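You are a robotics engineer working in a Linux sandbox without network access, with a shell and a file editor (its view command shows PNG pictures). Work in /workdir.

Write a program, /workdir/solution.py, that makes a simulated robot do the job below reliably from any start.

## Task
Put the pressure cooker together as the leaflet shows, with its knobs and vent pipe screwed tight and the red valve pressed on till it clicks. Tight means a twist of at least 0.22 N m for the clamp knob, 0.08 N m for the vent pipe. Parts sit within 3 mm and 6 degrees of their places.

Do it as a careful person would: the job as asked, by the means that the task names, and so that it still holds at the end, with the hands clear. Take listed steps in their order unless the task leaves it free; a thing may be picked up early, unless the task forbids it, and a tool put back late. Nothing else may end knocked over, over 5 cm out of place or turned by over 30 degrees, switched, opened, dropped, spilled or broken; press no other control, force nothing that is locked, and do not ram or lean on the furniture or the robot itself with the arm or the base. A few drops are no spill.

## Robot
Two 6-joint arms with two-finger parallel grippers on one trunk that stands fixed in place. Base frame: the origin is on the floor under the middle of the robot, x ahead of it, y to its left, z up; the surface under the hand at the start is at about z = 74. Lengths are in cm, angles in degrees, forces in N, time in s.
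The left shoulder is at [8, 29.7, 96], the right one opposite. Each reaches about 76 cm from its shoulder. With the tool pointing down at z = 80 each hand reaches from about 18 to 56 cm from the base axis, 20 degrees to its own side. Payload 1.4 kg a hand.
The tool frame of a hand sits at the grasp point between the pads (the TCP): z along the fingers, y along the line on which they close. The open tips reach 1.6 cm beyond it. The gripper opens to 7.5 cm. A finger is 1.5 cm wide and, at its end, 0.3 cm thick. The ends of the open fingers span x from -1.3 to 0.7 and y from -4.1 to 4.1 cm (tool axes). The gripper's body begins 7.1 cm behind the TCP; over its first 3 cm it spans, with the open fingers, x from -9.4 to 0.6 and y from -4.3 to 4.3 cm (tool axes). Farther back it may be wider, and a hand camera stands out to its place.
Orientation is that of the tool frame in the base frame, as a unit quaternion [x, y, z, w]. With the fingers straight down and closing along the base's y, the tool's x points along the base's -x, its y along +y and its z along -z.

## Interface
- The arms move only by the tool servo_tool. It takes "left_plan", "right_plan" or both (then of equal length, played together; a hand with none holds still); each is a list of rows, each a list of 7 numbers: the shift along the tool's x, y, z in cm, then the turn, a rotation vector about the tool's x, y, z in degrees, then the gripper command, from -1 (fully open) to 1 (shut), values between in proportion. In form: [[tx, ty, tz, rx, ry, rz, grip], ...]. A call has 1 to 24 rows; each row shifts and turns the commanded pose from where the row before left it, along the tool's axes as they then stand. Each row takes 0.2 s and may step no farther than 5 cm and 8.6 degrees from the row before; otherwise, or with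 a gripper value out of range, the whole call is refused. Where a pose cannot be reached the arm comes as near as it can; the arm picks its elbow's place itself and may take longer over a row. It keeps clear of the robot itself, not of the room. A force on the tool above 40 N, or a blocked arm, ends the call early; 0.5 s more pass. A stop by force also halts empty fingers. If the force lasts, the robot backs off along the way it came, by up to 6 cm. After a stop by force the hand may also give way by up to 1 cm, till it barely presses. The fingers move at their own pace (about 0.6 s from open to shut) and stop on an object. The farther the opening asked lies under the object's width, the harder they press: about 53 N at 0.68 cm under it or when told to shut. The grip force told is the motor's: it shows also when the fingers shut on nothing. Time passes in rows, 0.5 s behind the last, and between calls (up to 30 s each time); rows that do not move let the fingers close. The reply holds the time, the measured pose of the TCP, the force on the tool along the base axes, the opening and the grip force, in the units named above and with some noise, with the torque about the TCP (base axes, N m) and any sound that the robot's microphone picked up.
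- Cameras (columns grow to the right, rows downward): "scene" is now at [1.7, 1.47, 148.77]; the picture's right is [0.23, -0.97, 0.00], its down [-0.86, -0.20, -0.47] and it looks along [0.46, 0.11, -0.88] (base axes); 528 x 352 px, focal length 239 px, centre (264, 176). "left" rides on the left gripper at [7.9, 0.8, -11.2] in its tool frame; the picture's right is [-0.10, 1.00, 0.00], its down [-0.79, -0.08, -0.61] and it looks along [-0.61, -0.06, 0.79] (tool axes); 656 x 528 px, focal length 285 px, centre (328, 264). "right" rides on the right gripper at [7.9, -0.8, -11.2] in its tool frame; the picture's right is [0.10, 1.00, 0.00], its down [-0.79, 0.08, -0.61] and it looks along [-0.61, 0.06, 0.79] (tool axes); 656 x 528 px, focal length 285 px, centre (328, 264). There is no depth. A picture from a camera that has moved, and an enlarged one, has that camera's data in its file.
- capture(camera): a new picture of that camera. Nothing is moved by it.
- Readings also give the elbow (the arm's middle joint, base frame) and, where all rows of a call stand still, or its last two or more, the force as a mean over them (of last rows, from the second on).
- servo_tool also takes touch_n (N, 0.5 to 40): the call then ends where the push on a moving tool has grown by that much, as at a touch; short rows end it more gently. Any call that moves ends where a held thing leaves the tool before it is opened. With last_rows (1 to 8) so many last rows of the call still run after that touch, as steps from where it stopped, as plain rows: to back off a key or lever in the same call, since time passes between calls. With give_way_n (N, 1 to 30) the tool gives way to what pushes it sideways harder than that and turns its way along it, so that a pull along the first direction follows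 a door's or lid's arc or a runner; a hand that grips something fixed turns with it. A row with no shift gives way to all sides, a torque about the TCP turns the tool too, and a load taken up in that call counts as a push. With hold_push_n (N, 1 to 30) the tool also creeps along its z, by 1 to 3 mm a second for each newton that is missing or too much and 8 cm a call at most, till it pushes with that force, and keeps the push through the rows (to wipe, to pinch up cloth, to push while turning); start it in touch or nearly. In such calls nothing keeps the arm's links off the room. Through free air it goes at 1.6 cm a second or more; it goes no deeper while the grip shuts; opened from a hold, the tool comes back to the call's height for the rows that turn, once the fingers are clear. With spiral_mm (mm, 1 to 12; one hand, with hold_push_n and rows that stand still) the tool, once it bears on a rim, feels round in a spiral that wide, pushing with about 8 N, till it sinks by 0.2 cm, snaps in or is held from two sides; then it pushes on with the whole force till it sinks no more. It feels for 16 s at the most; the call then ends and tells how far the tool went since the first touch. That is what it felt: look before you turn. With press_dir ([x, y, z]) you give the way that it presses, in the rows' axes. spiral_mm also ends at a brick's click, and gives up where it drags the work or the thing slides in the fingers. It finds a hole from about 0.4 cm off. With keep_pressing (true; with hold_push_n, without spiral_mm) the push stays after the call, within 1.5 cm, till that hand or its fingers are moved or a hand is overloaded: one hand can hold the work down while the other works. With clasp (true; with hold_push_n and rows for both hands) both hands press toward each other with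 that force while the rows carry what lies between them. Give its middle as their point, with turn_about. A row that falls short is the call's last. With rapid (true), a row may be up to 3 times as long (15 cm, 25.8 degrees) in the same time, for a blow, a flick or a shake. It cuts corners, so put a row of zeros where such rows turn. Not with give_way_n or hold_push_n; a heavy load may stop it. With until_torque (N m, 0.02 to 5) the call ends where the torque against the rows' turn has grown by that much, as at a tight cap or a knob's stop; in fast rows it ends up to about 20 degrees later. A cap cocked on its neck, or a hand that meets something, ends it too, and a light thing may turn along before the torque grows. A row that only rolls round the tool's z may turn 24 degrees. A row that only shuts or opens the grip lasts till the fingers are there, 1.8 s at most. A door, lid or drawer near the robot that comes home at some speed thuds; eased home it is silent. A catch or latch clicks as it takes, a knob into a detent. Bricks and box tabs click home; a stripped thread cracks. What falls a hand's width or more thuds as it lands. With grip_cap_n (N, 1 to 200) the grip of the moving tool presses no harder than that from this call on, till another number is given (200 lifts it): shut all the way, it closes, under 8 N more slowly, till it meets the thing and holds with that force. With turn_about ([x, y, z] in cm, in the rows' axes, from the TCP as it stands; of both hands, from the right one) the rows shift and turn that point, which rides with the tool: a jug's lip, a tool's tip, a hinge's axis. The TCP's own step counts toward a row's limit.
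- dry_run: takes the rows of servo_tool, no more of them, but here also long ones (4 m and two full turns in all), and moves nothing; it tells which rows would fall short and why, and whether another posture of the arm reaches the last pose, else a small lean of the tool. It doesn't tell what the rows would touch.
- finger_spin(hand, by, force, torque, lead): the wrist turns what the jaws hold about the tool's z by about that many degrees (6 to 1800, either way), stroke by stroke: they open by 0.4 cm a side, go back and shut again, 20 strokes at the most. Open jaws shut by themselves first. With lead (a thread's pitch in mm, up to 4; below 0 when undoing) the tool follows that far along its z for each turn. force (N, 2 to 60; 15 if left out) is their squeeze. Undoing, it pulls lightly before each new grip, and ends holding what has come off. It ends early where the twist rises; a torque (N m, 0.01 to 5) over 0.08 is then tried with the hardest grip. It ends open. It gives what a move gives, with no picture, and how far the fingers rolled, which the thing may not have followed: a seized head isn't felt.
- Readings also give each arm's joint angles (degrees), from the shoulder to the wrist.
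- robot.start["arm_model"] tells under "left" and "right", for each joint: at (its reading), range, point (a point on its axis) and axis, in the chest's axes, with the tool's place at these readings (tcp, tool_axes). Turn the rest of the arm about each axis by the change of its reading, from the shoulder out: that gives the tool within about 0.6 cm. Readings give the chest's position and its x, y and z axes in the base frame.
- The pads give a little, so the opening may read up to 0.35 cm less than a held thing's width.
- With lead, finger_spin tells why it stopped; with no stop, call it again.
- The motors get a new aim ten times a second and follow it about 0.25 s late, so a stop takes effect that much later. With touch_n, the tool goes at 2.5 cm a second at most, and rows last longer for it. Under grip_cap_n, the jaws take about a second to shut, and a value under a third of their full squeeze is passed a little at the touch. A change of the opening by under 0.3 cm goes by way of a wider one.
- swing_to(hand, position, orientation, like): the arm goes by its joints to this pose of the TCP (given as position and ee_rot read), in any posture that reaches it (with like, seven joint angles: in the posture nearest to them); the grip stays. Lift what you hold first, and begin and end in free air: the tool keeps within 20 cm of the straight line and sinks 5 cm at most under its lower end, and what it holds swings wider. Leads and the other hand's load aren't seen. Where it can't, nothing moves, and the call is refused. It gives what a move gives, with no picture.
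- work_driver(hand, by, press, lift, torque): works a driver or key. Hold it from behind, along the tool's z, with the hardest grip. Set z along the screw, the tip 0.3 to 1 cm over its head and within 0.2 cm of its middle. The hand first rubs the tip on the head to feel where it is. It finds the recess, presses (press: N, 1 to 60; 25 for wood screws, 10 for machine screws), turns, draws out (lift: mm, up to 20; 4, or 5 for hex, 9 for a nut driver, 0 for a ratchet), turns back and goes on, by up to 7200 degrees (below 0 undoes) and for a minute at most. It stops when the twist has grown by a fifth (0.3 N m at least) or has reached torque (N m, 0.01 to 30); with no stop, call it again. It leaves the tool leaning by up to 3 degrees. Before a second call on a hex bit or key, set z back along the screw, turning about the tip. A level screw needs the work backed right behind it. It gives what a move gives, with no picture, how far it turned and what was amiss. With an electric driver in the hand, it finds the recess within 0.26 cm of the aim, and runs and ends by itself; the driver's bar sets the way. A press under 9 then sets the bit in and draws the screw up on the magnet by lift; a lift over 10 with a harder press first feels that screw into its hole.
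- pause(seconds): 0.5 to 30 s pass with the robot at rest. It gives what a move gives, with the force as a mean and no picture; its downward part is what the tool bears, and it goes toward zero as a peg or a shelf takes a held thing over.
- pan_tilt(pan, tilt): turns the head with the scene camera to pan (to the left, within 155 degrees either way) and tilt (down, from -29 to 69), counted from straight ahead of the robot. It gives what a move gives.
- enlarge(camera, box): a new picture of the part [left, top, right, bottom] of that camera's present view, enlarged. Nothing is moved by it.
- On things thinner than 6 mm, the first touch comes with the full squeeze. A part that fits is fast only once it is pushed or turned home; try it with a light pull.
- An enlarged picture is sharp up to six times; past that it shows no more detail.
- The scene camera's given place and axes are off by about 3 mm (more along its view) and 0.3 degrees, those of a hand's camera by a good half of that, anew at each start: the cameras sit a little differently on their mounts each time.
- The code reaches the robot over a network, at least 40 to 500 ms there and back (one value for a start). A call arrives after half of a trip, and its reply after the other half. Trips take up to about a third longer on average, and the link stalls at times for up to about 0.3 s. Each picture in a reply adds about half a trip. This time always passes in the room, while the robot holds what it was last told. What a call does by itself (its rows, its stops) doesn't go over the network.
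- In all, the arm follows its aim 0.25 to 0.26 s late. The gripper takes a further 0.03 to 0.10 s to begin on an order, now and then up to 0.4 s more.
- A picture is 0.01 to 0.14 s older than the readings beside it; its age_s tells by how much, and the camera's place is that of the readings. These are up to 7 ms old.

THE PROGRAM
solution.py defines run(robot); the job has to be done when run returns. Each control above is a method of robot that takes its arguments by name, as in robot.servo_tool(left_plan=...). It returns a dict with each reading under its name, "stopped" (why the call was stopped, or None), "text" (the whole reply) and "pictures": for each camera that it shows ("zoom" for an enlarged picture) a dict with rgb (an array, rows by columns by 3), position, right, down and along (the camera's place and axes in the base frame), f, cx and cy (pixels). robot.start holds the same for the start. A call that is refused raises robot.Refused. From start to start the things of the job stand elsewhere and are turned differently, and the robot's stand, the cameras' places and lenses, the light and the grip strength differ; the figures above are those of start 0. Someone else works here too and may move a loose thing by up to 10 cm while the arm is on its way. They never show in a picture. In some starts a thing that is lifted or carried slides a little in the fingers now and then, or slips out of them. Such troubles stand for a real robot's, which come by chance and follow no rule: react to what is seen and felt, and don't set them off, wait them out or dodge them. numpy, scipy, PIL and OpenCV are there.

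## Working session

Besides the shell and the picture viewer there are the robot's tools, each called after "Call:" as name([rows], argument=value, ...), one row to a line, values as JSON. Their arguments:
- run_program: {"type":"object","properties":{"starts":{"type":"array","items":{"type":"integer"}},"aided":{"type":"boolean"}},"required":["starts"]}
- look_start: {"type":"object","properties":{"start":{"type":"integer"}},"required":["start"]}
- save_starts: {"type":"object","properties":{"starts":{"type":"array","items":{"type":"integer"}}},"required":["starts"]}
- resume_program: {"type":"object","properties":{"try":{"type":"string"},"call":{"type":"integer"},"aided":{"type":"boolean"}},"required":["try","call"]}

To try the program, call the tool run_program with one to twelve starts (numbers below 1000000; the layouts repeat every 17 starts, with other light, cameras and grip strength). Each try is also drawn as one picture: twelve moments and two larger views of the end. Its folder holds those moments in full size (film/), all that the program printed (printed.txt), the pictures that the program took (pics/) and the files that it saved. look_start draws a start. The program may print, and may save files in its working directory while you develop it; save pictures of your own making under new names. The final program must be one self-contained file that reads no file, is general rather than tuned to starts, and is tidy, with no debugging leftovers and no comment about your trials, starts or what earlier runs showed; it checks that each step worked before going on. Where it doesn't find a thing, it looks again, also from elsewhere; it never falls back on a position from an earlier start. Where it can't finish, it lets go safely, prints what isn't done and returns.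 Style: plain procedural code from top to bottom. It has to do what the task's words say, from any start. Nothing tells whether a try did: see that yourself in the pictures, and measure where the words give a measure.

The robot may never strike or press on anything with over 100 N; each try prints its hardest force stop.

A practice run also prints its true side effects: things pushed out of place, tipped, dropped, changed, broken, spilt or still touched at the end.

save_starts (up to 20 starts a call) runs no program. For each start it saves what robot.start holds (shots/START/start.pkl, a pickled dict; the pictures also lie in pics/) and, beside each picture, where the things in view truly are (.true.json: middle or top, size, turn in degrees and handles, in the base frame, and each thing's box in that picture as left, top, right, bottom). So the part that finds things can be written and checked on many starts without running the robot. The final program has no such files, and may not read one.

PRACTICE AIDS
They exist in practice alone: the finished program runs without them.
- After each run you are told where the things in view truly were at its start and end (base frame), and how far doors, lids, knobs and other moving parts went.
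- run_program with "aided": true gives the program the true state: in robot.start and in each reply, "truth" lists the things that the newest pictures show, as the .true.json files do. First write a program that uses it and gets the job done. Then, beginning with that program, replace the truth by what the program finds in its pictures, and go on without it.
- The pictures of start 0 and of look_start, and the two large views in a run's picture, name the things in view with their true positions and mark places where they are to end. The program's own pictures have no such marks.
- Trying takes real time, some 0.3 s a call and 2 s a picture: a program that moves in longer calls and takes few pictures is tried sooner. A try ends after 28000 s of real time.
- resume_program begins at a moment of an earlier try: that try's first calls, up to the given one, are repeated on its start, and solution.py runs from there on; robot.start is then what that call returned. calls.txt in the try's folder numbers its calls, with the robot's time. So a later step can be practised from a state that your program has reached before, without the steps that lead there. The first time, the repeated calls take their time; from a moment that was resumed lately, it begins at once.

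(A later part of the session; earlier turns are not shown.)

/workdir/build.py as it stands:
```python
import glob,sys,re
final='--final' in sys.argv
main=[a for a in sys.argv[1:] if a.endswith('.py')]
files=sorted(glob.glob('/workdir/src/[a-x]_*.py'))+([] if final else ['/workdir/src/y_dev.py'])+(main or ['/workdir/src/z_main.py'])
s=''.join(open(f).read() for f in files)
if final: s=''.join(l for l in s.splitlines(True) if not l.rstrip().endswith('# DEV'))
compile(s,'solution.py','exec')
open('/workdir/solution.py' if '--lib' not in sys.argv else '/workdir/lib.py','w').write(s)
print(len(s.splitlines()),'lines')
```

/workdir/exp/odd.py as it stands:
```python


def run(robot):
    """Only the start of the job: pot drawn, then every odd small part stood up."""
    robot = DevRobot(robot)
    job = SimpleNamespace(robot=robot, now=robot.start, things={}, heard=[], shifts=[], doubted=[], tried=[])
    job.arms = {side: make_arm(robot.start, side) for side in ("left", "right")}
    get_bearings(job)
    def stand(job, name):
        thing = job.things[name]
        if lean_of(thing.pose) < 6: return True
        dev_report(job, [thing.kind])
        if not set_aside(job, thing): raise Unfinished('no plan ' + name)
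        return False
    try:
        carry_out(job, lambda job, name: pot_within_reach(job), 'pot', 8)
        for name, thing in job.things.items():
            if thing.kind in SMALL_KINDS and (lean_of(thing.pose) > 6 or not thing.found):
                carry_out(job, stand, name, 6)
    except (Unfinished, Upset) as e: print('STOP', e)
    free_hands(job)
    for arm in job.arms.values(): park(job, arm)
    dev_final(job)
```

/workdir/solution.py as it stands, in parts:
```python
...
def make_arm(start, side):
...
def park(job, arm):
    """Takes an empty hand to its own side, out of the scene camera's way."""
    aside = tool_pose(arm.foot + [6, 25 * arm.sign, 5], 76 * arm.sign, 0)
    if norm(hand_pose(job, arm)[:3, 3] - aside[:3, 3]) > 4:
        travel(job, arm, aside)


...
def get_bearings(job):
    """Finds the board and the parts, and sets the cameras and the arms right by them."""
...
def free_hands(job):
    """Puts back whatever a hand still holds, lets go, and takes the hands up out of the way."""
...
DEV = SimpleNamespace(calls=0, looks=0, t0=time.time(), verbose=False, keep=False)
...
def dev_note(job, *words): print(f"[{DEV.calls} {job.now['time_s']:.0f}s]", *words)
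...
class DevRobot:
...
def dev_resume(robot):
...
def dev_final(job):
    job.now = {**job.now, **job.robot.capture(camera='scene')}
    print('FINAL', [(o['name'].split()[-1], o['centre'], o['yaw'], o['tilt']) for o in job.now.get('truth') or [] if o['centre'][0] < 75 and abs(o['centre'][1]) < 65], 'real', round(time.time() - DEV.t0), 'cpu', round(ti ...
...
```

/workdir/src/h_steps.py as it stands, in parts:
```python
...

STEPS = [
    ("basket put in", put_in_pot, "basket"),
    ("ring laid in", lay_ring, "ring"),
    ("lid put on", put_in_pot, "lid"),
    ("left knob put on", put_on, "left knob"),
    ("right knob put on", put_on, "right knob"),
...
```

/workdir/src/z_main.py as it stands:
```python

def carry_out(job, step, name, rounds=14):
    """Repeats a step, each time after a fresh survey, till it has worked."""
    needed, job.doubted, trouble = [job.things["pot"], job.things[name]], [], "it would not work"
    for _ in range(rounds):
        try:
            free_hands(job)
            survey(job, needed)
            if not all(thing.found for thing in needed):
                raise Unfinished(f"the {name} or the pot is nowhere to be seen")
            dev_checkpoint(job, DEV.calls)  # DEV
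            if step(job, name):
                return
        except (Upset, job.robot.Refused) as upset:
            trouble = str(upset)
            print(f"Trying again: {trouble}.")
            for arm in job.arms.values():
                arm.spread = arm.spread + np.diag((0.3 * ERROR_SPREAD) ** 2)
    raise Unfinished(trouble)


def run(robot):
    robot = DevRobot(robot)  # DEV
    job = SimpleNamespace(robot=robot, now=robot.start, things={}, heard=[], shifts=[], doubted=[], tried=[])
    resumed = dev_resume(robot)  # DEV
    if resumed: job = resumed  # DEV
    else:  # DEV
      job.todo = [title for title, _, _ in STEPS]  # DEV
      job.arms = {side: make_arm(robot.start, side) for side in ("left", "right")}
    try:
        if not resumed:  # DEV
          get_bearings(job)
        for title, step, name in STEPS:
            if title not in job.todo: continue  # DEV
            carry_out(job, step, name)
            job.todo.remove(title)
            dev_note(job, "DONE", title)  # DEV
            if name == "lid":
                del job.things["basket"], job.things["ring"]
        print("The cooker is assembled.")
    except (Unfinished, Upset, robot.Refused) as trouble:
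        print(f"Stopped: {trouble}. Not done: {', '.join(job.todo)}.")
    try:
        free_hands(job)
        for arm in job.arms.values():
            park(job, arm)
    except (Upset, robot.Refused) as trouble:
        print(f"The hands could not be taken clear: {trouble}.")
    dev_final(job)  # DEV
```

```bash
cd /workdir && cat src/f_hand.py src/g_screw.py
```

```text
# ---------------------------------------------------------------- gripping

SPINS = np.arange(-180, 180, 7.5)
LEANS = np.arange(0, 46, 5.0)
TRIED_SPAN = np.array([3, 3, 3, 0.5, 0.5, 0.5])   # grips this near (cm, radians) to a failed one count less


def use_grip(thing, grip):
    thing.width, thing.grip_height, thing.grip_depth = grip


def grip_on(thing, spin, lean):
    """The tool's pose in a thing's own frame, with a pad on either side of where it is held."""
    T = tool_pose((0, 0, 0), spin, lean)
    point = thing.grip_height * UP - (RING_RADIUS * T[:3, 1] if thing.kind == "ring" else 0)
    return shifted(T, point - T[:3, :3] @ [PAD[0], 0, thing.grip_depth])


def opening_for(thing, spare=0.7):
    return min(FULL_GAP, thing.width + 2 * spare)


def ease_of(job, arm, T, gap, ignore, rise=4.0):
    """How well a tool pose and the way down to it suit the arm, up to 1; below 0 they do not."""
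    slack = joints_for(arm, T)[1]
    if slack > 0:
        read = corrected(arm, T, -1)
        slack = min(joints_for(arm, shifted(read, z * UP))[1] for z in (0, rise)) - 0.6
    if slack <= 0:
        return slack - 1
    balls = hand_balls(gap)
    balls = np.c_[apply(T, balls[:, :3]), balls[:, 3]]
    bulk, fingers = balls[balls[:, 3] > 0], balls[balls[:, 3] == 0]
    board = job.things["board"]
    beside = room_for(job, np.vstack([fingers + [0, 0, z, 0] for z in (0, 1.2, 2.5)]),
                      [*ignore, board], table=False)
    below = min(distance_to(board, fingers[:, :3]).min(), fingers[:, 2].min() - TABLE_Z)
    margins = np.array([0.4 * slack, room_for(job, bulk, ignore) - 0.6, beside - 0.3, 4 * below - 0.4])
    return margins.min() if margins.min() < 0 else np.minimum(margins, 1).prod()


def hidden_share(job, thing, where, eye):
    """How much of a small thing at `where` the other things hide from the eye."""
    if thing.kind not in SMALL_KINDS:
        return 0.0
    middle = apply(where, thing.shape.middle)
    across = unit(np.cross(eye - middle, UP))
    points = np.array([middle + z * UP + s * across for z in (-0.6, 0.4) for s in (-0.7, 0, 0.7)])
    hidden = np.zeros(len(points), bool)
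    for other in job.things.values():
        if other is not thing and norm(other.pose[:3, 3] - middle) < other.shape.size + 8:
            back = inv(other.pose)
            hidden |= covered(other.shape, apply(back, points), apply(back, eye))
    return hidden.mean()


def ease_table(job, arm, thing, where, spare=0.7, leans=LEANS, rise=4.0):
    """The ease of each grip (spin by lean) on a thing that lies at `where`; 0 where it won't do."""
    table = np.zeros((len(SPINS), len(leans)))
    for i, j in np.ndindex(table.shape):
        T = where @ grip_on(thing, SPINS[i], leans[j])
        if T[2, 2] < -0.6 and abs(T[2, 1]) < 0.15:
            table[i, j] = max(0, ease_of(job, arm, T, opening_for(thing, spare), [thing], rise))
        if table[i, j] > 0:
            aside = abs(wrap(spin_of(T) - heading(where[:3, 3] - arm.foot)))
            table[i, j] *= 1 - 0.002 * aside - 0.006 * abs(180 - lean_of(T) - 15) - abs(T[2, 1])
            table[i, j] *= 1 - 0.8 * hidden_share(job, thing, where, apply(T, arm.camera[:3, 3]))
            table[i, j] *= 0.6 ** sum(side == arm.side and norm(twist_between(T, tried) / TRIED_SPAN) < 1
                                      for side, tried in job.tried)
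    return table


def spin_of(T):
    return wrap(heading(T[:3, 1]) - 90)


def holds(job, arm, thing):
    return abs(gap_of(job, arm) - thing.width + 0.1) < 0.4


def rise(job, arm, height):
    here = hand_pose(job, arm)
    return move(job, arm, [raised(arm, here, here[2, 3] + height)], 1.5)


def let_go(job, arm, spare=0.5):
    """Opens the fingers a little and lifts them clear."""
    arm.held = None
    set_gap(job, arm, min(FULL_GAP, gap_of(job, arm) + 2 * spare))
    rise(job, arm, 4)
    learn_droop(job, arm)


def close_up_of(thing, extra=1.0):
    return around(thing, extra) if thing.kind in SMALL_KINDS else None


def look_before_picking(job, arm, thing):
    """Sees the thing, and makes sure that the loose things round it have not been moved."""
    near = [t for t in job.things.values() if t is not thing and t.found and t.on is None and t.kind != "board"
            and norm(t.pose[:3, 3] - thing.pose[:3, 3]) < 10 + t.shape.size + thing.shape.size]
    for other in near:
        other.doubt = 0.25
    thing.doubt = 0.6
    if not look(job, arm, [thing], close_up_of(thing), also=near):
        raise Upset(f"the {thing.kind} is not where it was")
    for other in near:
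        if other.seen > 20 and other.score < 0.45 and other not in job.doubted:
            job.doubted.append(other)
            raise Upset(f"the {other.kind} is not where it was")


def pick(job, arm, thing, grip):
    """Takes a thing with the given grip and lifts it clear."""
    job.tried.append((arm.side, thing.pose @ grip))
    set_gap(job, arm, opening_for(thing))
    travel(job, arm, raised(arm, thing.pose @ grip, (thing.pose @ grip)[2, 3] + 5))
    look_before_picking(job, arm, thing)
    if ease_of(job, arm, thing.pose @ grip, opening_for(thing), [thing]) < -0.25:
        raise Upset(f"there is no room for that grip on the {thing.kind}")
    for height in (2.5 + (thing.kind == "vent"), 0):
        if settle(job, arm, shifted(thing.pose @ grip, height * UP), 0.12 + 0.03 * height, touch_n=12):
            raise Upset(f"the fingers met something by the {thing.kind}")
        thing.doubt = 0.3
        if not look(job, arm, [thing], close_up_of(thing) if height else None):
            raise Upset(f"the {thing.kind} is not where it was")
    if norm((hand_pose(job, arm) - thing.pose @ grip)[:3, 3]) > 0.2:
        settle(job, arm, thing.pose @ grip, 0.15, touch_n=12)
    if norm((hand_pose(job, arm) - thing.pose @ grip)[:3, 3]) > 0.6:
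        raise Upset(f"the hand does not get to the {thing.kind}")
    dev_report(job, [thing.kind])  # DEV
    arm.taken_at = hand_pose(job, arm)
    set_gap(job, arm, 0)
    arm.held, arm.hold = thing, inv(arm.taken_at) @ thing.pose
    thing.on, thing.lifted = None, True
    arm.hold[1, 3] = inv(grip)[1, 3]
    if thing.kind == "ring":
        arm.hold = inv(shifted(grip, (inv(arm.hold) - grip)[2, 3] * UP))
    rise(job, arm, 3)
    learn_droop(job, arm)
    dev_note(job, "picked", thing.kind, "gap", gap_of(job, arm))  # DEV
    check_hold(job, arm)
    job.tried.pop()


def check_hold(job, arm):
    """Makes sure that the thing is still in the fingers, and sees how it lies there."""
    thing = arm.held
    for doubt in (0.2, 0.7):
        thing.doubt = doubt
        if holds(job, arm, thing) and look(job, arm, [thing], close_up_of(thing)):
            dev_note(job, "hold", inv(arm.hold)[:3, 3], "lean", round(180 - lean_of(inv(arm.hold)), 1))  # DEV
            return
    raise Upset(f"the {thing.kind} has slipped")


def set_down(job, arm, T, level=BOARD_Z):
    """Lowers the held thing with the hand over T till it meets that level, and lets go."""
    def landing():
        return shifted(T, (level - apply(T @ arm.hold, arm.held.shape.skin)[:, 2].min()) * UP)

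    travel(job, arm, shifted(landing(), 2.5 * UP))
    arm.held.doubt = 0.3
    look(job, arm, [], close_up_of(arm.held))
    settle(job, arm, shifted(landing(), 1.2 * UP), 0.2, touch_n=8)
    move(job, arm, [shifted(landing(), -0.25 * UP)], 0.4, touch_n=6)
    let_go(job, arm, 0.7)


def free_hands(job):
    """Puts back whatever a hand still holds, lets go, and takes the hands up out of the way."""
    for arm in job.arms.values():
        thing = arm.held
        if thing and gap_of(job, arm) > 0.3:
            rise(job, arm, 2)
            travel(job, arm, shifted(arm.taken_at, 2.5 * UP))
            move(job, arm, [arm.taken_at], 0.4, touch_n=6)
        elif thing:
            thing.found = False
        if thing or hand_pose(job, arm)[2, 3] < 96:
            let_go(job, arm, 0.5 * (arm.grip > 0.99))


# ---------------------------------------------------------------- moving things aside

def arms_for(job, *places):
    """The arms that may reach all these places, the nearest first."""
    spans = {side: max(norm((place - arm.foot)[:2]) for place in places) for side, arm in job.arms.items()}
    return [job.arms[side] for side in sorted(spans, key=spans.get) if spans[side] < 72]


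def free_spots(job, arm, thing, count=3):
    """Places on the board, clear of the other things and of the pot's way, the handiest first."""
    board, pot = job.things["board"].pose[:3, 3], job.things["pot"]
    grid = level_grid(board[:2] - BOARD_HALF, board[:2] + BOARD_HALF, BOARD_Z)[::5, ::5]
    points = grid.reshape(-1, 3) + UP
    others = [t for t in job.things.values() if t is not thing and t.kind != "board"]
    room = np.min([distance_to(t, points) - 2 * (t.kind in SMALL_KINDS) for t in others], axis=0)
    for T in pot_way(job, job.pot_goal):
        room = np.minimum(room, distance_to(Thing("pot", T), points + (HANDLE_Z - 1) * UP) - 5)
    room = np.minimum(room, np.linalg.norm(points - pot.pose[:3, 3], axis=1) - 12)
    spans = [np.linalg.norm((points - a.foot)[:, :2], axis=1) for a in (arm, job.arms["left"])]
    worth = 30 + np.minimum(room, 5) - sum(0.3 * np.maximum(np.abs(span - 36) - 8, 0) for span in spans)
    worth *= (room > 1) & (spans[0] < 58) & over_board(job, points, 3.5)
    return [spot for height, spot in peaks(worth.reshape(grid.shape[:2]), grid, count, 5) if height > 0]


def plan_standing_up(job, arm, thing):
    """The best way for an arm to move a small part to a free spot and as near upright as it can.

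    Gives its worth, the grip, and the tool's pose at the spot; or None.
    """
    tilted = lean_of(thing.pose) > 20
    own_leans = np.arange(-180, 180, 5.0) if tilted else LEANS
    leans = np.arange(-45, 46, 5.0) if tilted else LEANS
    here = ease_table(job, arm, thing, thing.pose, leans=own_leans)
    askew = np.abs(wrap(own_leans[:, None] - leans))
    best = None
    for spot in free_spots(job, arm, thing) if here.any() else []:
        there = ease_table(job, arm, thing, pose(spot), leans=leans)
        ease = np.outer(here.max(0), there.max(0))
        worth = np.where(ease > 0, ease ** 0.25 - 0.02 * np.maximum(askew - 10 * tilted, 0) * (5 - 4 * tilted), -99)
        i, j = np.unravel_index(worth.argmax(), worth.shape)
        if ease[i, j] > 0 and (best is None or worth[i, j] > best[0] + 0.1):
            best = (worth[i, j], grip_on(thing, SPINS[here[:, i].argmax()], own_leans[i]),
                    pose(spot) @ grip_on(thing, SPINS[there[:, j].argmax()], leans[j]))
        if best and best[0] > 0.6:
            break
    return best


def plan_shifting(job, arm, thing):
    """The same for a large thing, which is to come nearer and, if it is the lid, in line with the pot."""
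    here = ease_table(job, arm, thing, thing.pose)
    start, yaw = thing.pose[:3, 3], heading(thing.pose[:3, 0])
    error = wrap(heading(job.things["pot"].pose[:3, 0]) - yaw) * (thing.kind == "lid")
    shifts = level_grid((-12, -12), (12.1, 12.1), BOARD_Z - start[2])[::15, ::15].reshape(-1, 3)
    spots = [spot for spot in start + shifts if over_board(job, spot, 8)] if here.any() else []
    options = sorted((abs(wrap(error - turn)) + 3 * max(norm((spot - arm.foot)[:2]) - 44, 0), turn, *spot)
                     for spot in spots for turn in SPINS if abs(turn) <= 120)
    tables = {}
    for cost, turn, *spot in options:
        where = level_pose(spot, yaw + turn)
        if min(thing_room(job, thing, shifted(where, z * UP), [job.things["board"]]) for z in (0, 1.5)) < 1.15:
            continue
        if tuple(spot) not in tables:
            tables[tuple(spot)] = ease_table(job, arm, thing, level_pose(spot, yaw))
        ease = here * np.roll(tables[tuple(spot)], -round(turn / 7.5), axis=0)
        i, j = np.unravel_index(ease.argmax(), ease.shape)
        if ease[i, j] > min(0.1, 0.3 * here.max()):
            grip = grip_on(thing, SPINS[i], LEANS[j])
            return -cost, grip, where @ grip
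        if len(tables) > 5:
            break
    return None


def set_aside(job, thing):
    """Moves a thing to where it is easier to take up, and stands it up; tells whether it could."""
    small = thing.kind in SMALL_KINDS
    if small:
        use_grip(thing, MIDDLE_GRIPS[thing.kind])
    plans = [((plan_standing_up if small else plan_shifting)(job, arm, thing), arm)
             for arm in arms_for(job, thing.pose[:3, 3])]
    plans = sorted((plan for plan in plans if plan[0]), key=lambda plan: -plan[0][0])
    if plans:
        (worth, grip, T), arm = plans[0]
        dev_note(job, "set_aside", thing.kind, arm.side, round(worth, 2), "from tilt", round(lean_of(thing.pose)), "to", (T @ inv(grip))[:3, 3], "tilt", round(lean_of(T @ inv(grip))), "yaw", round(heading((T @ inv(grip))[:3, 0])), "tool", rotvec(thing.pose @ grip @ inv(tool_pose((0, 0, 0), 0, 0))), rotvec(T @ inv(tool_pose((0, 0, 0), 0, 0))))  # DEV
        pick(job, arm, thing, grip)
        set_down(job, arm, T)
    return bool(plans)


# ---------------------------------------------------------------- screwing

# The twist (N m) at which a fast stroke ends, and the reading, which includes the wrist's own
# friction, at which a part is tight.
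SNUG_TWIST = dict(knob=0.25, vent=0.12)
TIGHT_TWIST = dict(knob=0.35, vent=0.26)


def off_seat(job, name):
    """How far a part is beside its seat's axis, how high over the seat, and how much it leans."""
    base, seat, _, _ = SEATS[name]
    relative = inv(job.things[base].pose @ seat) @ job.things[name].pose
    return norm(relative[:2, 3]), relative[2, 3], lean_of(relative)


def best_stroke(job, arm, thing):
    """The longest clockwise stroke that the arm has room for: its worth, lean, first and last spin."""
    table = ease_table(job, arm, thing, pose(thing.pose[:3, 3]), 0.5, rise=2.0)
    strokes = [(-999, 0, 0, 0)]
    for j, lean in enumerate(LEANS):
        free = np.flatnonzero(table[:, j] > 0.02)
        for run in np.split(free, np.flatnonzero(np.diff(free) > 1) + 1):
            if len(run) > 2:
                middle, half = SPINS[run].mean(), min(np.ptp(SPINS[run]), 180) / 2
                strokes.append((2 * half - 2 * lean, lean, middle + half, middle - half))
    return max(strokes)


def look_on_stud(job, arm, thing):
    pot = job.things["pot"]
    for doubt, close_up in ((0.25, None), (0.8, around(thing, 1.5))):
        thing.doubt, pot.doubt = 0.5 * doubt, doubt
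        if look(job, arm, [thing, pot], close_up):
            return
    raise Upset(f"the {thing.kind} is not to be seen in its place")


def come_over(job, thing):
    """Brings the open fingers of the handier arm down round a mounted part; gives arm and stroke."""
    worth, lean, first, last, side = max((*best_stroke(job, arm, thing), arm.side) for arm in job.arms.values())
    if first == last:
        raise Unfinished(f"neither hand can get at the {thing.kind}")
    arm, grip = job.arms[side], grip_on(thing, (first + last) / 2, lean)
    dev_note(job, "come_over", thing.kind, side, lean, first, last)  # DEV
    for other in job.arms.values():
        if other is not arm:
            park(job, other)
    set_gap(job, arm, opening_for(thing, 0.5))
    travel(job, arm, raised(arm, pose(thing.pose[:3, 3]) @ grip, thing.pose[2, 3] + thing.grip_height + 4.5))
    for height in (3, 0):
        look_on_stud(job, arm, thing)
        if settle(job, arm, pose(thing.pose[:3, 3] + height * UP) @ grip, 0.15, touch_n=10):
            raise Upset(f"the fingers met something by the {thing.kind}")
    return arm, lean, first, last


def take_hold(job, arm, thing, spin, lean):
    """Swings the open fingers round a mounted part to a spin, looks, and shuts them on it."""
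    was = spin_of(hand_pose(job, arm))
    spins = np.linspace(was, spin, int(abs(spin - was) / 8) + 2)
    move(job, arm, [pose(thing.pose[:3, 3]) @ grip_on(thing, s, lean) for s in spins])
    look_on_stud(job, arm, thing)
    learn_droop(job, arm)
    settle(job, arm, pose(thing.pose[:3, 3]) @ grip_on(thing, spin, lean), within=0.2)
    set_gap(job, arm, 0)
    if not holds(job, arm, thing):
        raise Upset(f"the fingers missed the {thing.kind}")


def turn(job, arm, about, angle, shift, **options):
    """Turns the hand about an upright axis, shifting it on the way."""
    start = hand_pose(job, arm)
    parts = np.linspace(0, 1, int(abs(angle) / 8) + 2)[1:]
    return move(job, arm, [shifted(turned(start, t * angle * UP, about), t * shift) for t in parts], **options)


def creep_tight(job, arm, thing, most):
    """Turns on by small steps, feeling the twist after each; tells whether the part came tight."""
    start, axis, wanted = hand_pose(job, arm), thing.pose[:3, 3], TIGHT_TWIST[thing.kind]
    angle, twist, hard_steps = 0, 0.0, 0
    while angle < most and hard_steps < 2:
        angle += 6 if angle and twist < wanted - 0.15 else 3
        move(job, arm, [turned(start, -angle * UP, axis)], dwell=3)
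        twist = reading(job, arm, "wrist_torque")[2]
        dev_note(job, "creep", angle, twist)  # DEV
        hard_steps += int(twist >= wanted) + int(twist >= wanted + 0.07)
    return hard_steps > 1


def screw(job, name, grip, turns, tighten=False, snug=False):
    """Turns a part clockwise stroke by stroke till it has been wound by `turns` or comes snug.

    With `tighten` it goes on from there; tells whether the part came tight, or else snug.
    """
    thing = job.things[name]
    use_grip(thing, grip)
    arm, lean, first, last = come_over(job, thing)
    home, done = thing.pose[:3, 3].copy(), False
    while not done and thing.wound < 360 * turns:
        take_hold(job, arm, thing, first, lean)
        dev_screw(job, name)  # DEV
        start = spin_of(hand_pose(job, arm))
        if snug and off_seat(job, name)[1] < 0.35:
            done, snug = creep_tight(job, arm, thing, min(first - last, 75)), False
        else:
            back = (home - thing.pose[:3, 3]) * [1, 1, 0]
            snug = bool(turn(job, arm, thing.pose[:3, 3], last - first, back - 0.1 * UP,
                             until_torque=SNUG_TWIST[thing.kind] if grip is PIPE_GRIP else SNUG_TWIST["knob"]))
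            done = snug and not tighten
            if not snug:
                put(job, job.things["pot"], shifted(job.things["pot"].pose, back))
        thing.wound += start - spin_of(hand_pose(job, arm))
        set_gap(job, arm, opening_for(thing, 0.5))
    rise(job, arm, 4.5)
    learn_droop(job, arm)
    return done
```

```bash
cd /workdir && cat src/y_dev.py; cat brief.sh; cat resume.txt; cat ed.py
```

```text
# ---- development aids (not in the final program)
import os, pickle, time, copy
np.set_printoptions(precision=2, suppress=True, linewidth=170)
DEV = SimpleNamespace(calls=0, looks=0, t0=time.time(), verbose=False, keep=False)

def dev_count(job): DEV.calls += 1
def dev_note(job, *words): print(f"[{DEV.calls} {job.now['time_s']:.0f}s]", *words)
def dev_call(job, arm, rows):
    DEV.calls += 1
    extra = [l for l in job.now['text'].split('\n') if not l.startswith(('left_', 'right_', 'time_s', 'chest', 'head pan', 'left joints', 'right joints'))]
    if job.now['stopped'] or extra or DEV.verbose:
        dev_note(job, 'call', len(rows), hand_pose(job, arm)[:3, 3], 'F', reading(job, arm, 'wrist_force'), 'T', reading(job, arm, 'wrist_torque'), 'gap', gap_of(job, arm), (job.now['stopped'] or '')[:75], [e[10:24] + e[60:150] if 'reach' in e else e[:90] for e in extra if not e.startswith('stopped')] or '')
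def dev_overlay(v, things, s=1):
    im = cv2.resize((255 * (v.rgb / 255.) ** .7).astype(np.uint8), None, fx=s, fy=s, interpolation=cv2.INTER_CUBIC)
    edge = cv2.resize(cv2.morphologyEx(v.hidden, cv2.MORPH_GRADIENT, np.ones((2, 2), np.uint8)), im.shape[1::-1], interpolation=cv2.INTER_NEAREST); im[edge > 0] = (90, 120, 255)
    for t in things:
        for u in project(v, visible_edges(v, t, things)[0]) * s:
            cv2.circle(im, (int((u[0] - .5) * 16), int((u[1] - .5) * 16)), 12, (0, 255, 0) if t.score > LEAST_SCORE else (255, 0, 255), -1, cv2.LINE_AA, 4)
    return im
def dev_save(name, ims):
    os.makedirs('looks', exist_ok=True)
    cv2.imwrite(f'looks/{DEV.calls:04d}_{name}.jpg', np.hstack(ims)[..., ::-1], [cv2.IMWRITE_JPEG_QUALITY, 85])
def dev_truth(job):
    out = {}
    for o in job.now.get('truth') or []:
        out.setdefault({'pot': 'pot', 'basket': 'basket', 'ring': 'ring', 'lid': 'lid', 'weight': 'weight', 'knob': 'knob', 'pipe': 'vent', 'valve': 'valve', 'board': 'board'}.get(o['name'].split()[-1], 'x'), []).append(o)
    return out
def dev_look(job, arm, views, things, before, everything, found):
    tries, poses = DEV.fit
    now = [m.pose for m in views + things]
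    for m, p in zip(views + things, poses): m.pose = p
    moved = {id(t): t.pose[:3, 3] - b[:3, 3] for t, b in zip(everything, before[len(views):])}
    T = views[0].pose @ inv(arm.camera); B = before[0] @ inv(arm.camera)
    dev_note(job, 'look', 'OK' if found else 'FAIL', tries, 'hand', T[:3, 3] - B[:3, 3], rotvec(T @ inv(B)), ' '.join(f"{t.kind}:{t.score:.2f}/{t.seen}" + (f"({norm(moved[id(t)]):.2f})" if norm(moved[id(t)]) > .1 else '') for t in things if t.seen), 'pot', *[(round(float(t.pose[0, 3]), 2), round(float(t.pose[1, 3]), 2), round(heading(t.pose[:3, 0]), 1)) for t in things if t.kind == 'pot'])
    ims = [dev_overlay(v, things, 1)[::-1, ::-1] if v.size[1] > 400 else dev_overlay(v, things, 1.5) for v in views]
    dev_save(arm.side, [np.pad(i, ((0, max(0, 528 - len(i))), (0, 0), (0, 0)))[:528] for i in ims])
    if DEV.keep:
        pickle.dump(([(cv2.imencode('.jpg', v.rgb, [cv2.IMWRITE_JPEG_QUALITY, 97])[1], v.pose, v.f, v.centre, cv2.imencode('.png', v.hidden)[1], v.fine) for v in views], [(t.kind, t.pose, t in things, t is arm.held) for t in everything], job.now.get('truth'), T), open(f'looks/{DEV.calls:04d}.pkl', 'wb'))
    for m, p in zip(views + things, now): m.pose = p
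def dev_report(job, kinds):
    tr = dev_truth(job)
    for t in job.things.values():
        if t.kind in kinds and t.kind in tr:
            c = apply(t.pose, [0, 0, t.shape.skin[:, 2].max() / 2]); o = min(tr[t.kind], key=lambda o: norm(c - o['centre']))
            dev_note(job, '  TRUTH', t.kind, o['centre'], 'yaw', o['yaw'], 'tilt', o['tilt'], '| mine', c, round(heading(t.pose[:3, 0]) - 90, 1), round(lean_of(t.pose), 1))
class DevP(pickle.Pickler):
    def reducer_override(self, o):
        if isinstance(o, Thing): return (SimpleNamespace, (), dict(vars(o), shape=None))
        return NotImplemented
def dev_checkpoint(job, name):
    dev_note(job, '=== CHECKPOINT', name)
    state = {k: v for k, v in vars(job).items() if k not in ('robot', 'now')}
    with open(f'cp_{name}.pkl', 'wb') as f: DevP(f).dump((DEV.calls, state))
class DevRobot:
    def __init__(s, robot): s.robot, s.start, s.Refused = robot, robot.start, robot.Refused; DEV.spent = {}
    def __getattr__(s, name):
        def call(**k):
            t = time.time(); out = getattr(s.robot, name)(**k)
            n, total = DEV.spent.get(name, (0, 0)); DEV.spent[name] = (n + 1, round(total + time.time() - t, 1))
            return out
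        return call
def dev_resume(robot):
    if robot.start['time_s'] < 0.5: return None
    DEV.calls, state = pickle.load(open(open('/workdir/resume.txt').read().strip(), 'rb'))
    job = SimpleNamespace(robot=robot, now=robot.start, **state)
    new = {}
    for n, t in job.things.items():
        new[id(t)] = T = Thing(t.kind, t.pose); vars(T).update({k: v for k, v in vars(t).items() if k != 'shape'}); T._old = t; job.things[n] = T
    for t in job.things.values(): t.on = new.get(id(t.on)); del t._old
    job.doubted = []
    for a in job.arms.values(): a.held = new.get(id(a.held))
    return job
def dev_scene(job):
    job.now = {**job.now, **job.robot.capture(camera="scene")}; dev_count(job)
    job.things = dev_things(job)
    job.scene = make_view(job.now['pictures']['scene'])
    T = list(job.things.values())
    views = [scene_view(job, around(t)) for t in T if t.kind in ('pot', 'ring', 'lid')] + [job.scene]
    fit_edges(views, T, [freedom(views, [.5] * 3, [.4] * 3)], (10, 7, 5, 3.5, 2.5, 1.8, 1.3))
    dev_save('scene', [dev_overlay(v, T) for v in views])
def dev_things(job):
    things = {}
    for kind, L in dev_truth(job).items():
        for k, o in enumerate(L):
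            if kind == 'x': continue
            z = BOARD_Z if kind == 'board' else o['foot_top_z'][0]
            things[kind + (str(k) if kind == 'knob' else '')] = Thing(kind, level_pose([*o['centre'][:2], z], (o['yaw'] + 90) * (kind in ('pot', 'lid', 'board'))))
    if 'board' not in things: things['board'] = Thing('board', shifted(things['pot'].pose, [-2, -2, 0]))
    return things
def dev_screw(job, name):
    t = job.things[name]; pot = job.things['pot']; tr = dev_truth(job)
    o = min(tr.get(t.kind, [None]), key=lambda o: o and norm(t.pose[:3, 3] - o['centre'])); p = tr.get('pot', [None])[0]
    dev_note(job, f'stroke {name} {t.wound:.0f} off', np.array(off_seat(job, name)), 'pot', pot.pose[:2, 3], round(heading(pot.pose[:3, 0]), 1), *(['TRUE', o['foot_top_z'][0], 'tilt', o['tilt'], 'rel yaw', wrap(o['yaw'] - p['yaw'])] if o and p else []))
def dev_survey(job, views):
    T = [t for t in job.things.values() if t.found]
    dev_note(job, 'SURVEY', ' '.join(f"{n}:" + (f"{t.pose[0, 3]:.1f},{t.pose[1, 3]:.1f},{t.pose[2, 3]:.1f}" + (f"/{lean_of(t.pose):.0f}" if lean_of(t.pose) > 3 else '') + (f"y{heading(t.pose[:3, 0]):.0f}" if t.kind in ('pot', 'lid') else '') if t.found else 'MISSING') for n, t in job.things.items() if t.on is None))
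    dev_save('survey', [dev_overlay(v, T) for v in views[::-1]])
    if getattr(DEV, 'cands', None): dev_save('cands', [np.pad(c, ((0, 220 - len(c)), (0, 0), (0, 0))) for c in DEV.cands]); DEV.cands = []
def dev_final(job):
    job.now = {**job.now, **job.robot.capture(camera='scene')}
    print('FINAL', [(o['name'].split()[-1], o['centre'], o['yaw'], o['tilt']) for o in job.now.get('truth') or [] if o['centre'][0] < 75 and abs(o['centre'][1]) < 65], 'real', round(time.time() - DEV.t0), 'cpu', round(time.process_time()), getattr(DEV, 'spent', ''))
def dev_found(job, view, place, trials, merits):
    dev_note(job, 'cand', place[:2], ' | '.join(f"{t.kind} {m:.0f} {t.score:.2f}/{t.seen} tilt {lean_of(t.pose):.0f} margin {t.rival:.0f}" for t, m in zip(trials, merits)))
    t = trials[np.argmax(merits)]; c = np.clip(project(view, place), 60, view.size - 60).astype(int)
    DEV.cands = getattr(DEV, 'cands', []) + [dev_overlay(view, [t], 2)[2 * c[1] - 110:2 * c[1] + 110, 2 * c[0] - 110:2 * c[0] + 110]]
#!/bin/bash
# brief.sh RUNDIR [extra grep -v pattern]
grep -v "look OK\|\] travel.*lack 0\.[0-2]\|line_up\|CHECKPOINT\|TRUTH pot\|\] hold\|\] pot \[\|cand \|SURVEY\|FINAL\|picked${2:+\|$2}" runs/$1/printed.txt | cut -c1-${W:-170}
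/workdir/runs/022_start2/cp_valvedown.pkl
def sub(p,a,b,n=1):
    p='/workdir/src/'+p; s=open(p).read(); assert s.count(a)>=1,(p,a); assert n==0 or s.count(a)==1,('many',p,a); open(p,'w').write(s.replace(a,b))
def swap(p,first,nxt,new):
    p='/workdir/src/'+p; s=open(p).read(); i=s.index(first); j=s.index(nxt,i+1) if nxt else len(s); open(p,'w').write(s[:i]+new+s[j:])
```

```bash
cd /workdir && python3 - <<'EOF'
s=open('src/z_main.py').read()
i=s.index('def carry_out'); j=s.index('def run(robot)')
co=s[i:j].rstrip()+'\n'
h=open('src/h_steps.py').read()
k=h.index('STEPS = [')
h=h[:k]+co+'\n\n'+h[k:]
open('src/h_steps.py','w').write(h)
open('src/z_main.py','w').write('''

def run(robot):
    robot = DevRobot(robot)  # DEV
    job = SimpleNamespace(robot=robot, now=robot.start, things={}, heard=[], shifts=[], doubted=[], tried=[])
    job.todo = [title for title, _, _ in STEPS]
    if robot.start["time_s"] > 0.5: job = dev_resume(robot)  # DEV
    try:
        if not job.things:  # DEV
            job.arms = {side: make_arm(robot.start, side) for side in ("left", "right")}  # DEV
            get_bearings(job)  # DEV
        #F job.arms = {side: make_arm(robot.start, side) for side in ("left", "right")}
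        #F get_bearings(job)
        for title, step, name in STEPS:
            if title not in job.todo: continue  # DEV
            carry_out(job, step, name)
            job.todo.remove(title)
            dev_note(job, "DONE", title)  # DEV
            if name == "lid":
                del job.things["basket"], job.things["ring"]
        print("The cooker is assembled.")
    except (Unfinished, Upset, robot.Refused) as trouble:
        print(f"Stopped: {trouble}. Not done: {', '.join(job.todo)}.")
    try:
        free_hands(job)
        for arm in job.arms.values():
            park(job, arm)
    except (Upset, robot.Refused) as trouble:
        print(f"The hands could not be taken clear: {trouble}.")
    dev_final(job)  # DEV
''')
b=open('build.py').read()
b=b.replace("if final: s=''.join(l for l in s.splitlines(True) if not l.rstrip().endswith('# DEV'))","if final: s=''.join(l.replace('#F ','') for l in s.splitlines(True) if not l.rstrip().endswith('# DEV'))")
open('build.py','w').write(b)
EOF
python3 build.py --final && grep -n "DEV\|dev_" solution.py; python3 -m pyflakes solution.py 2>/dev/null | head; python3 build.py exp/odd.py
```

```text
1964 lines
2099 lines
```

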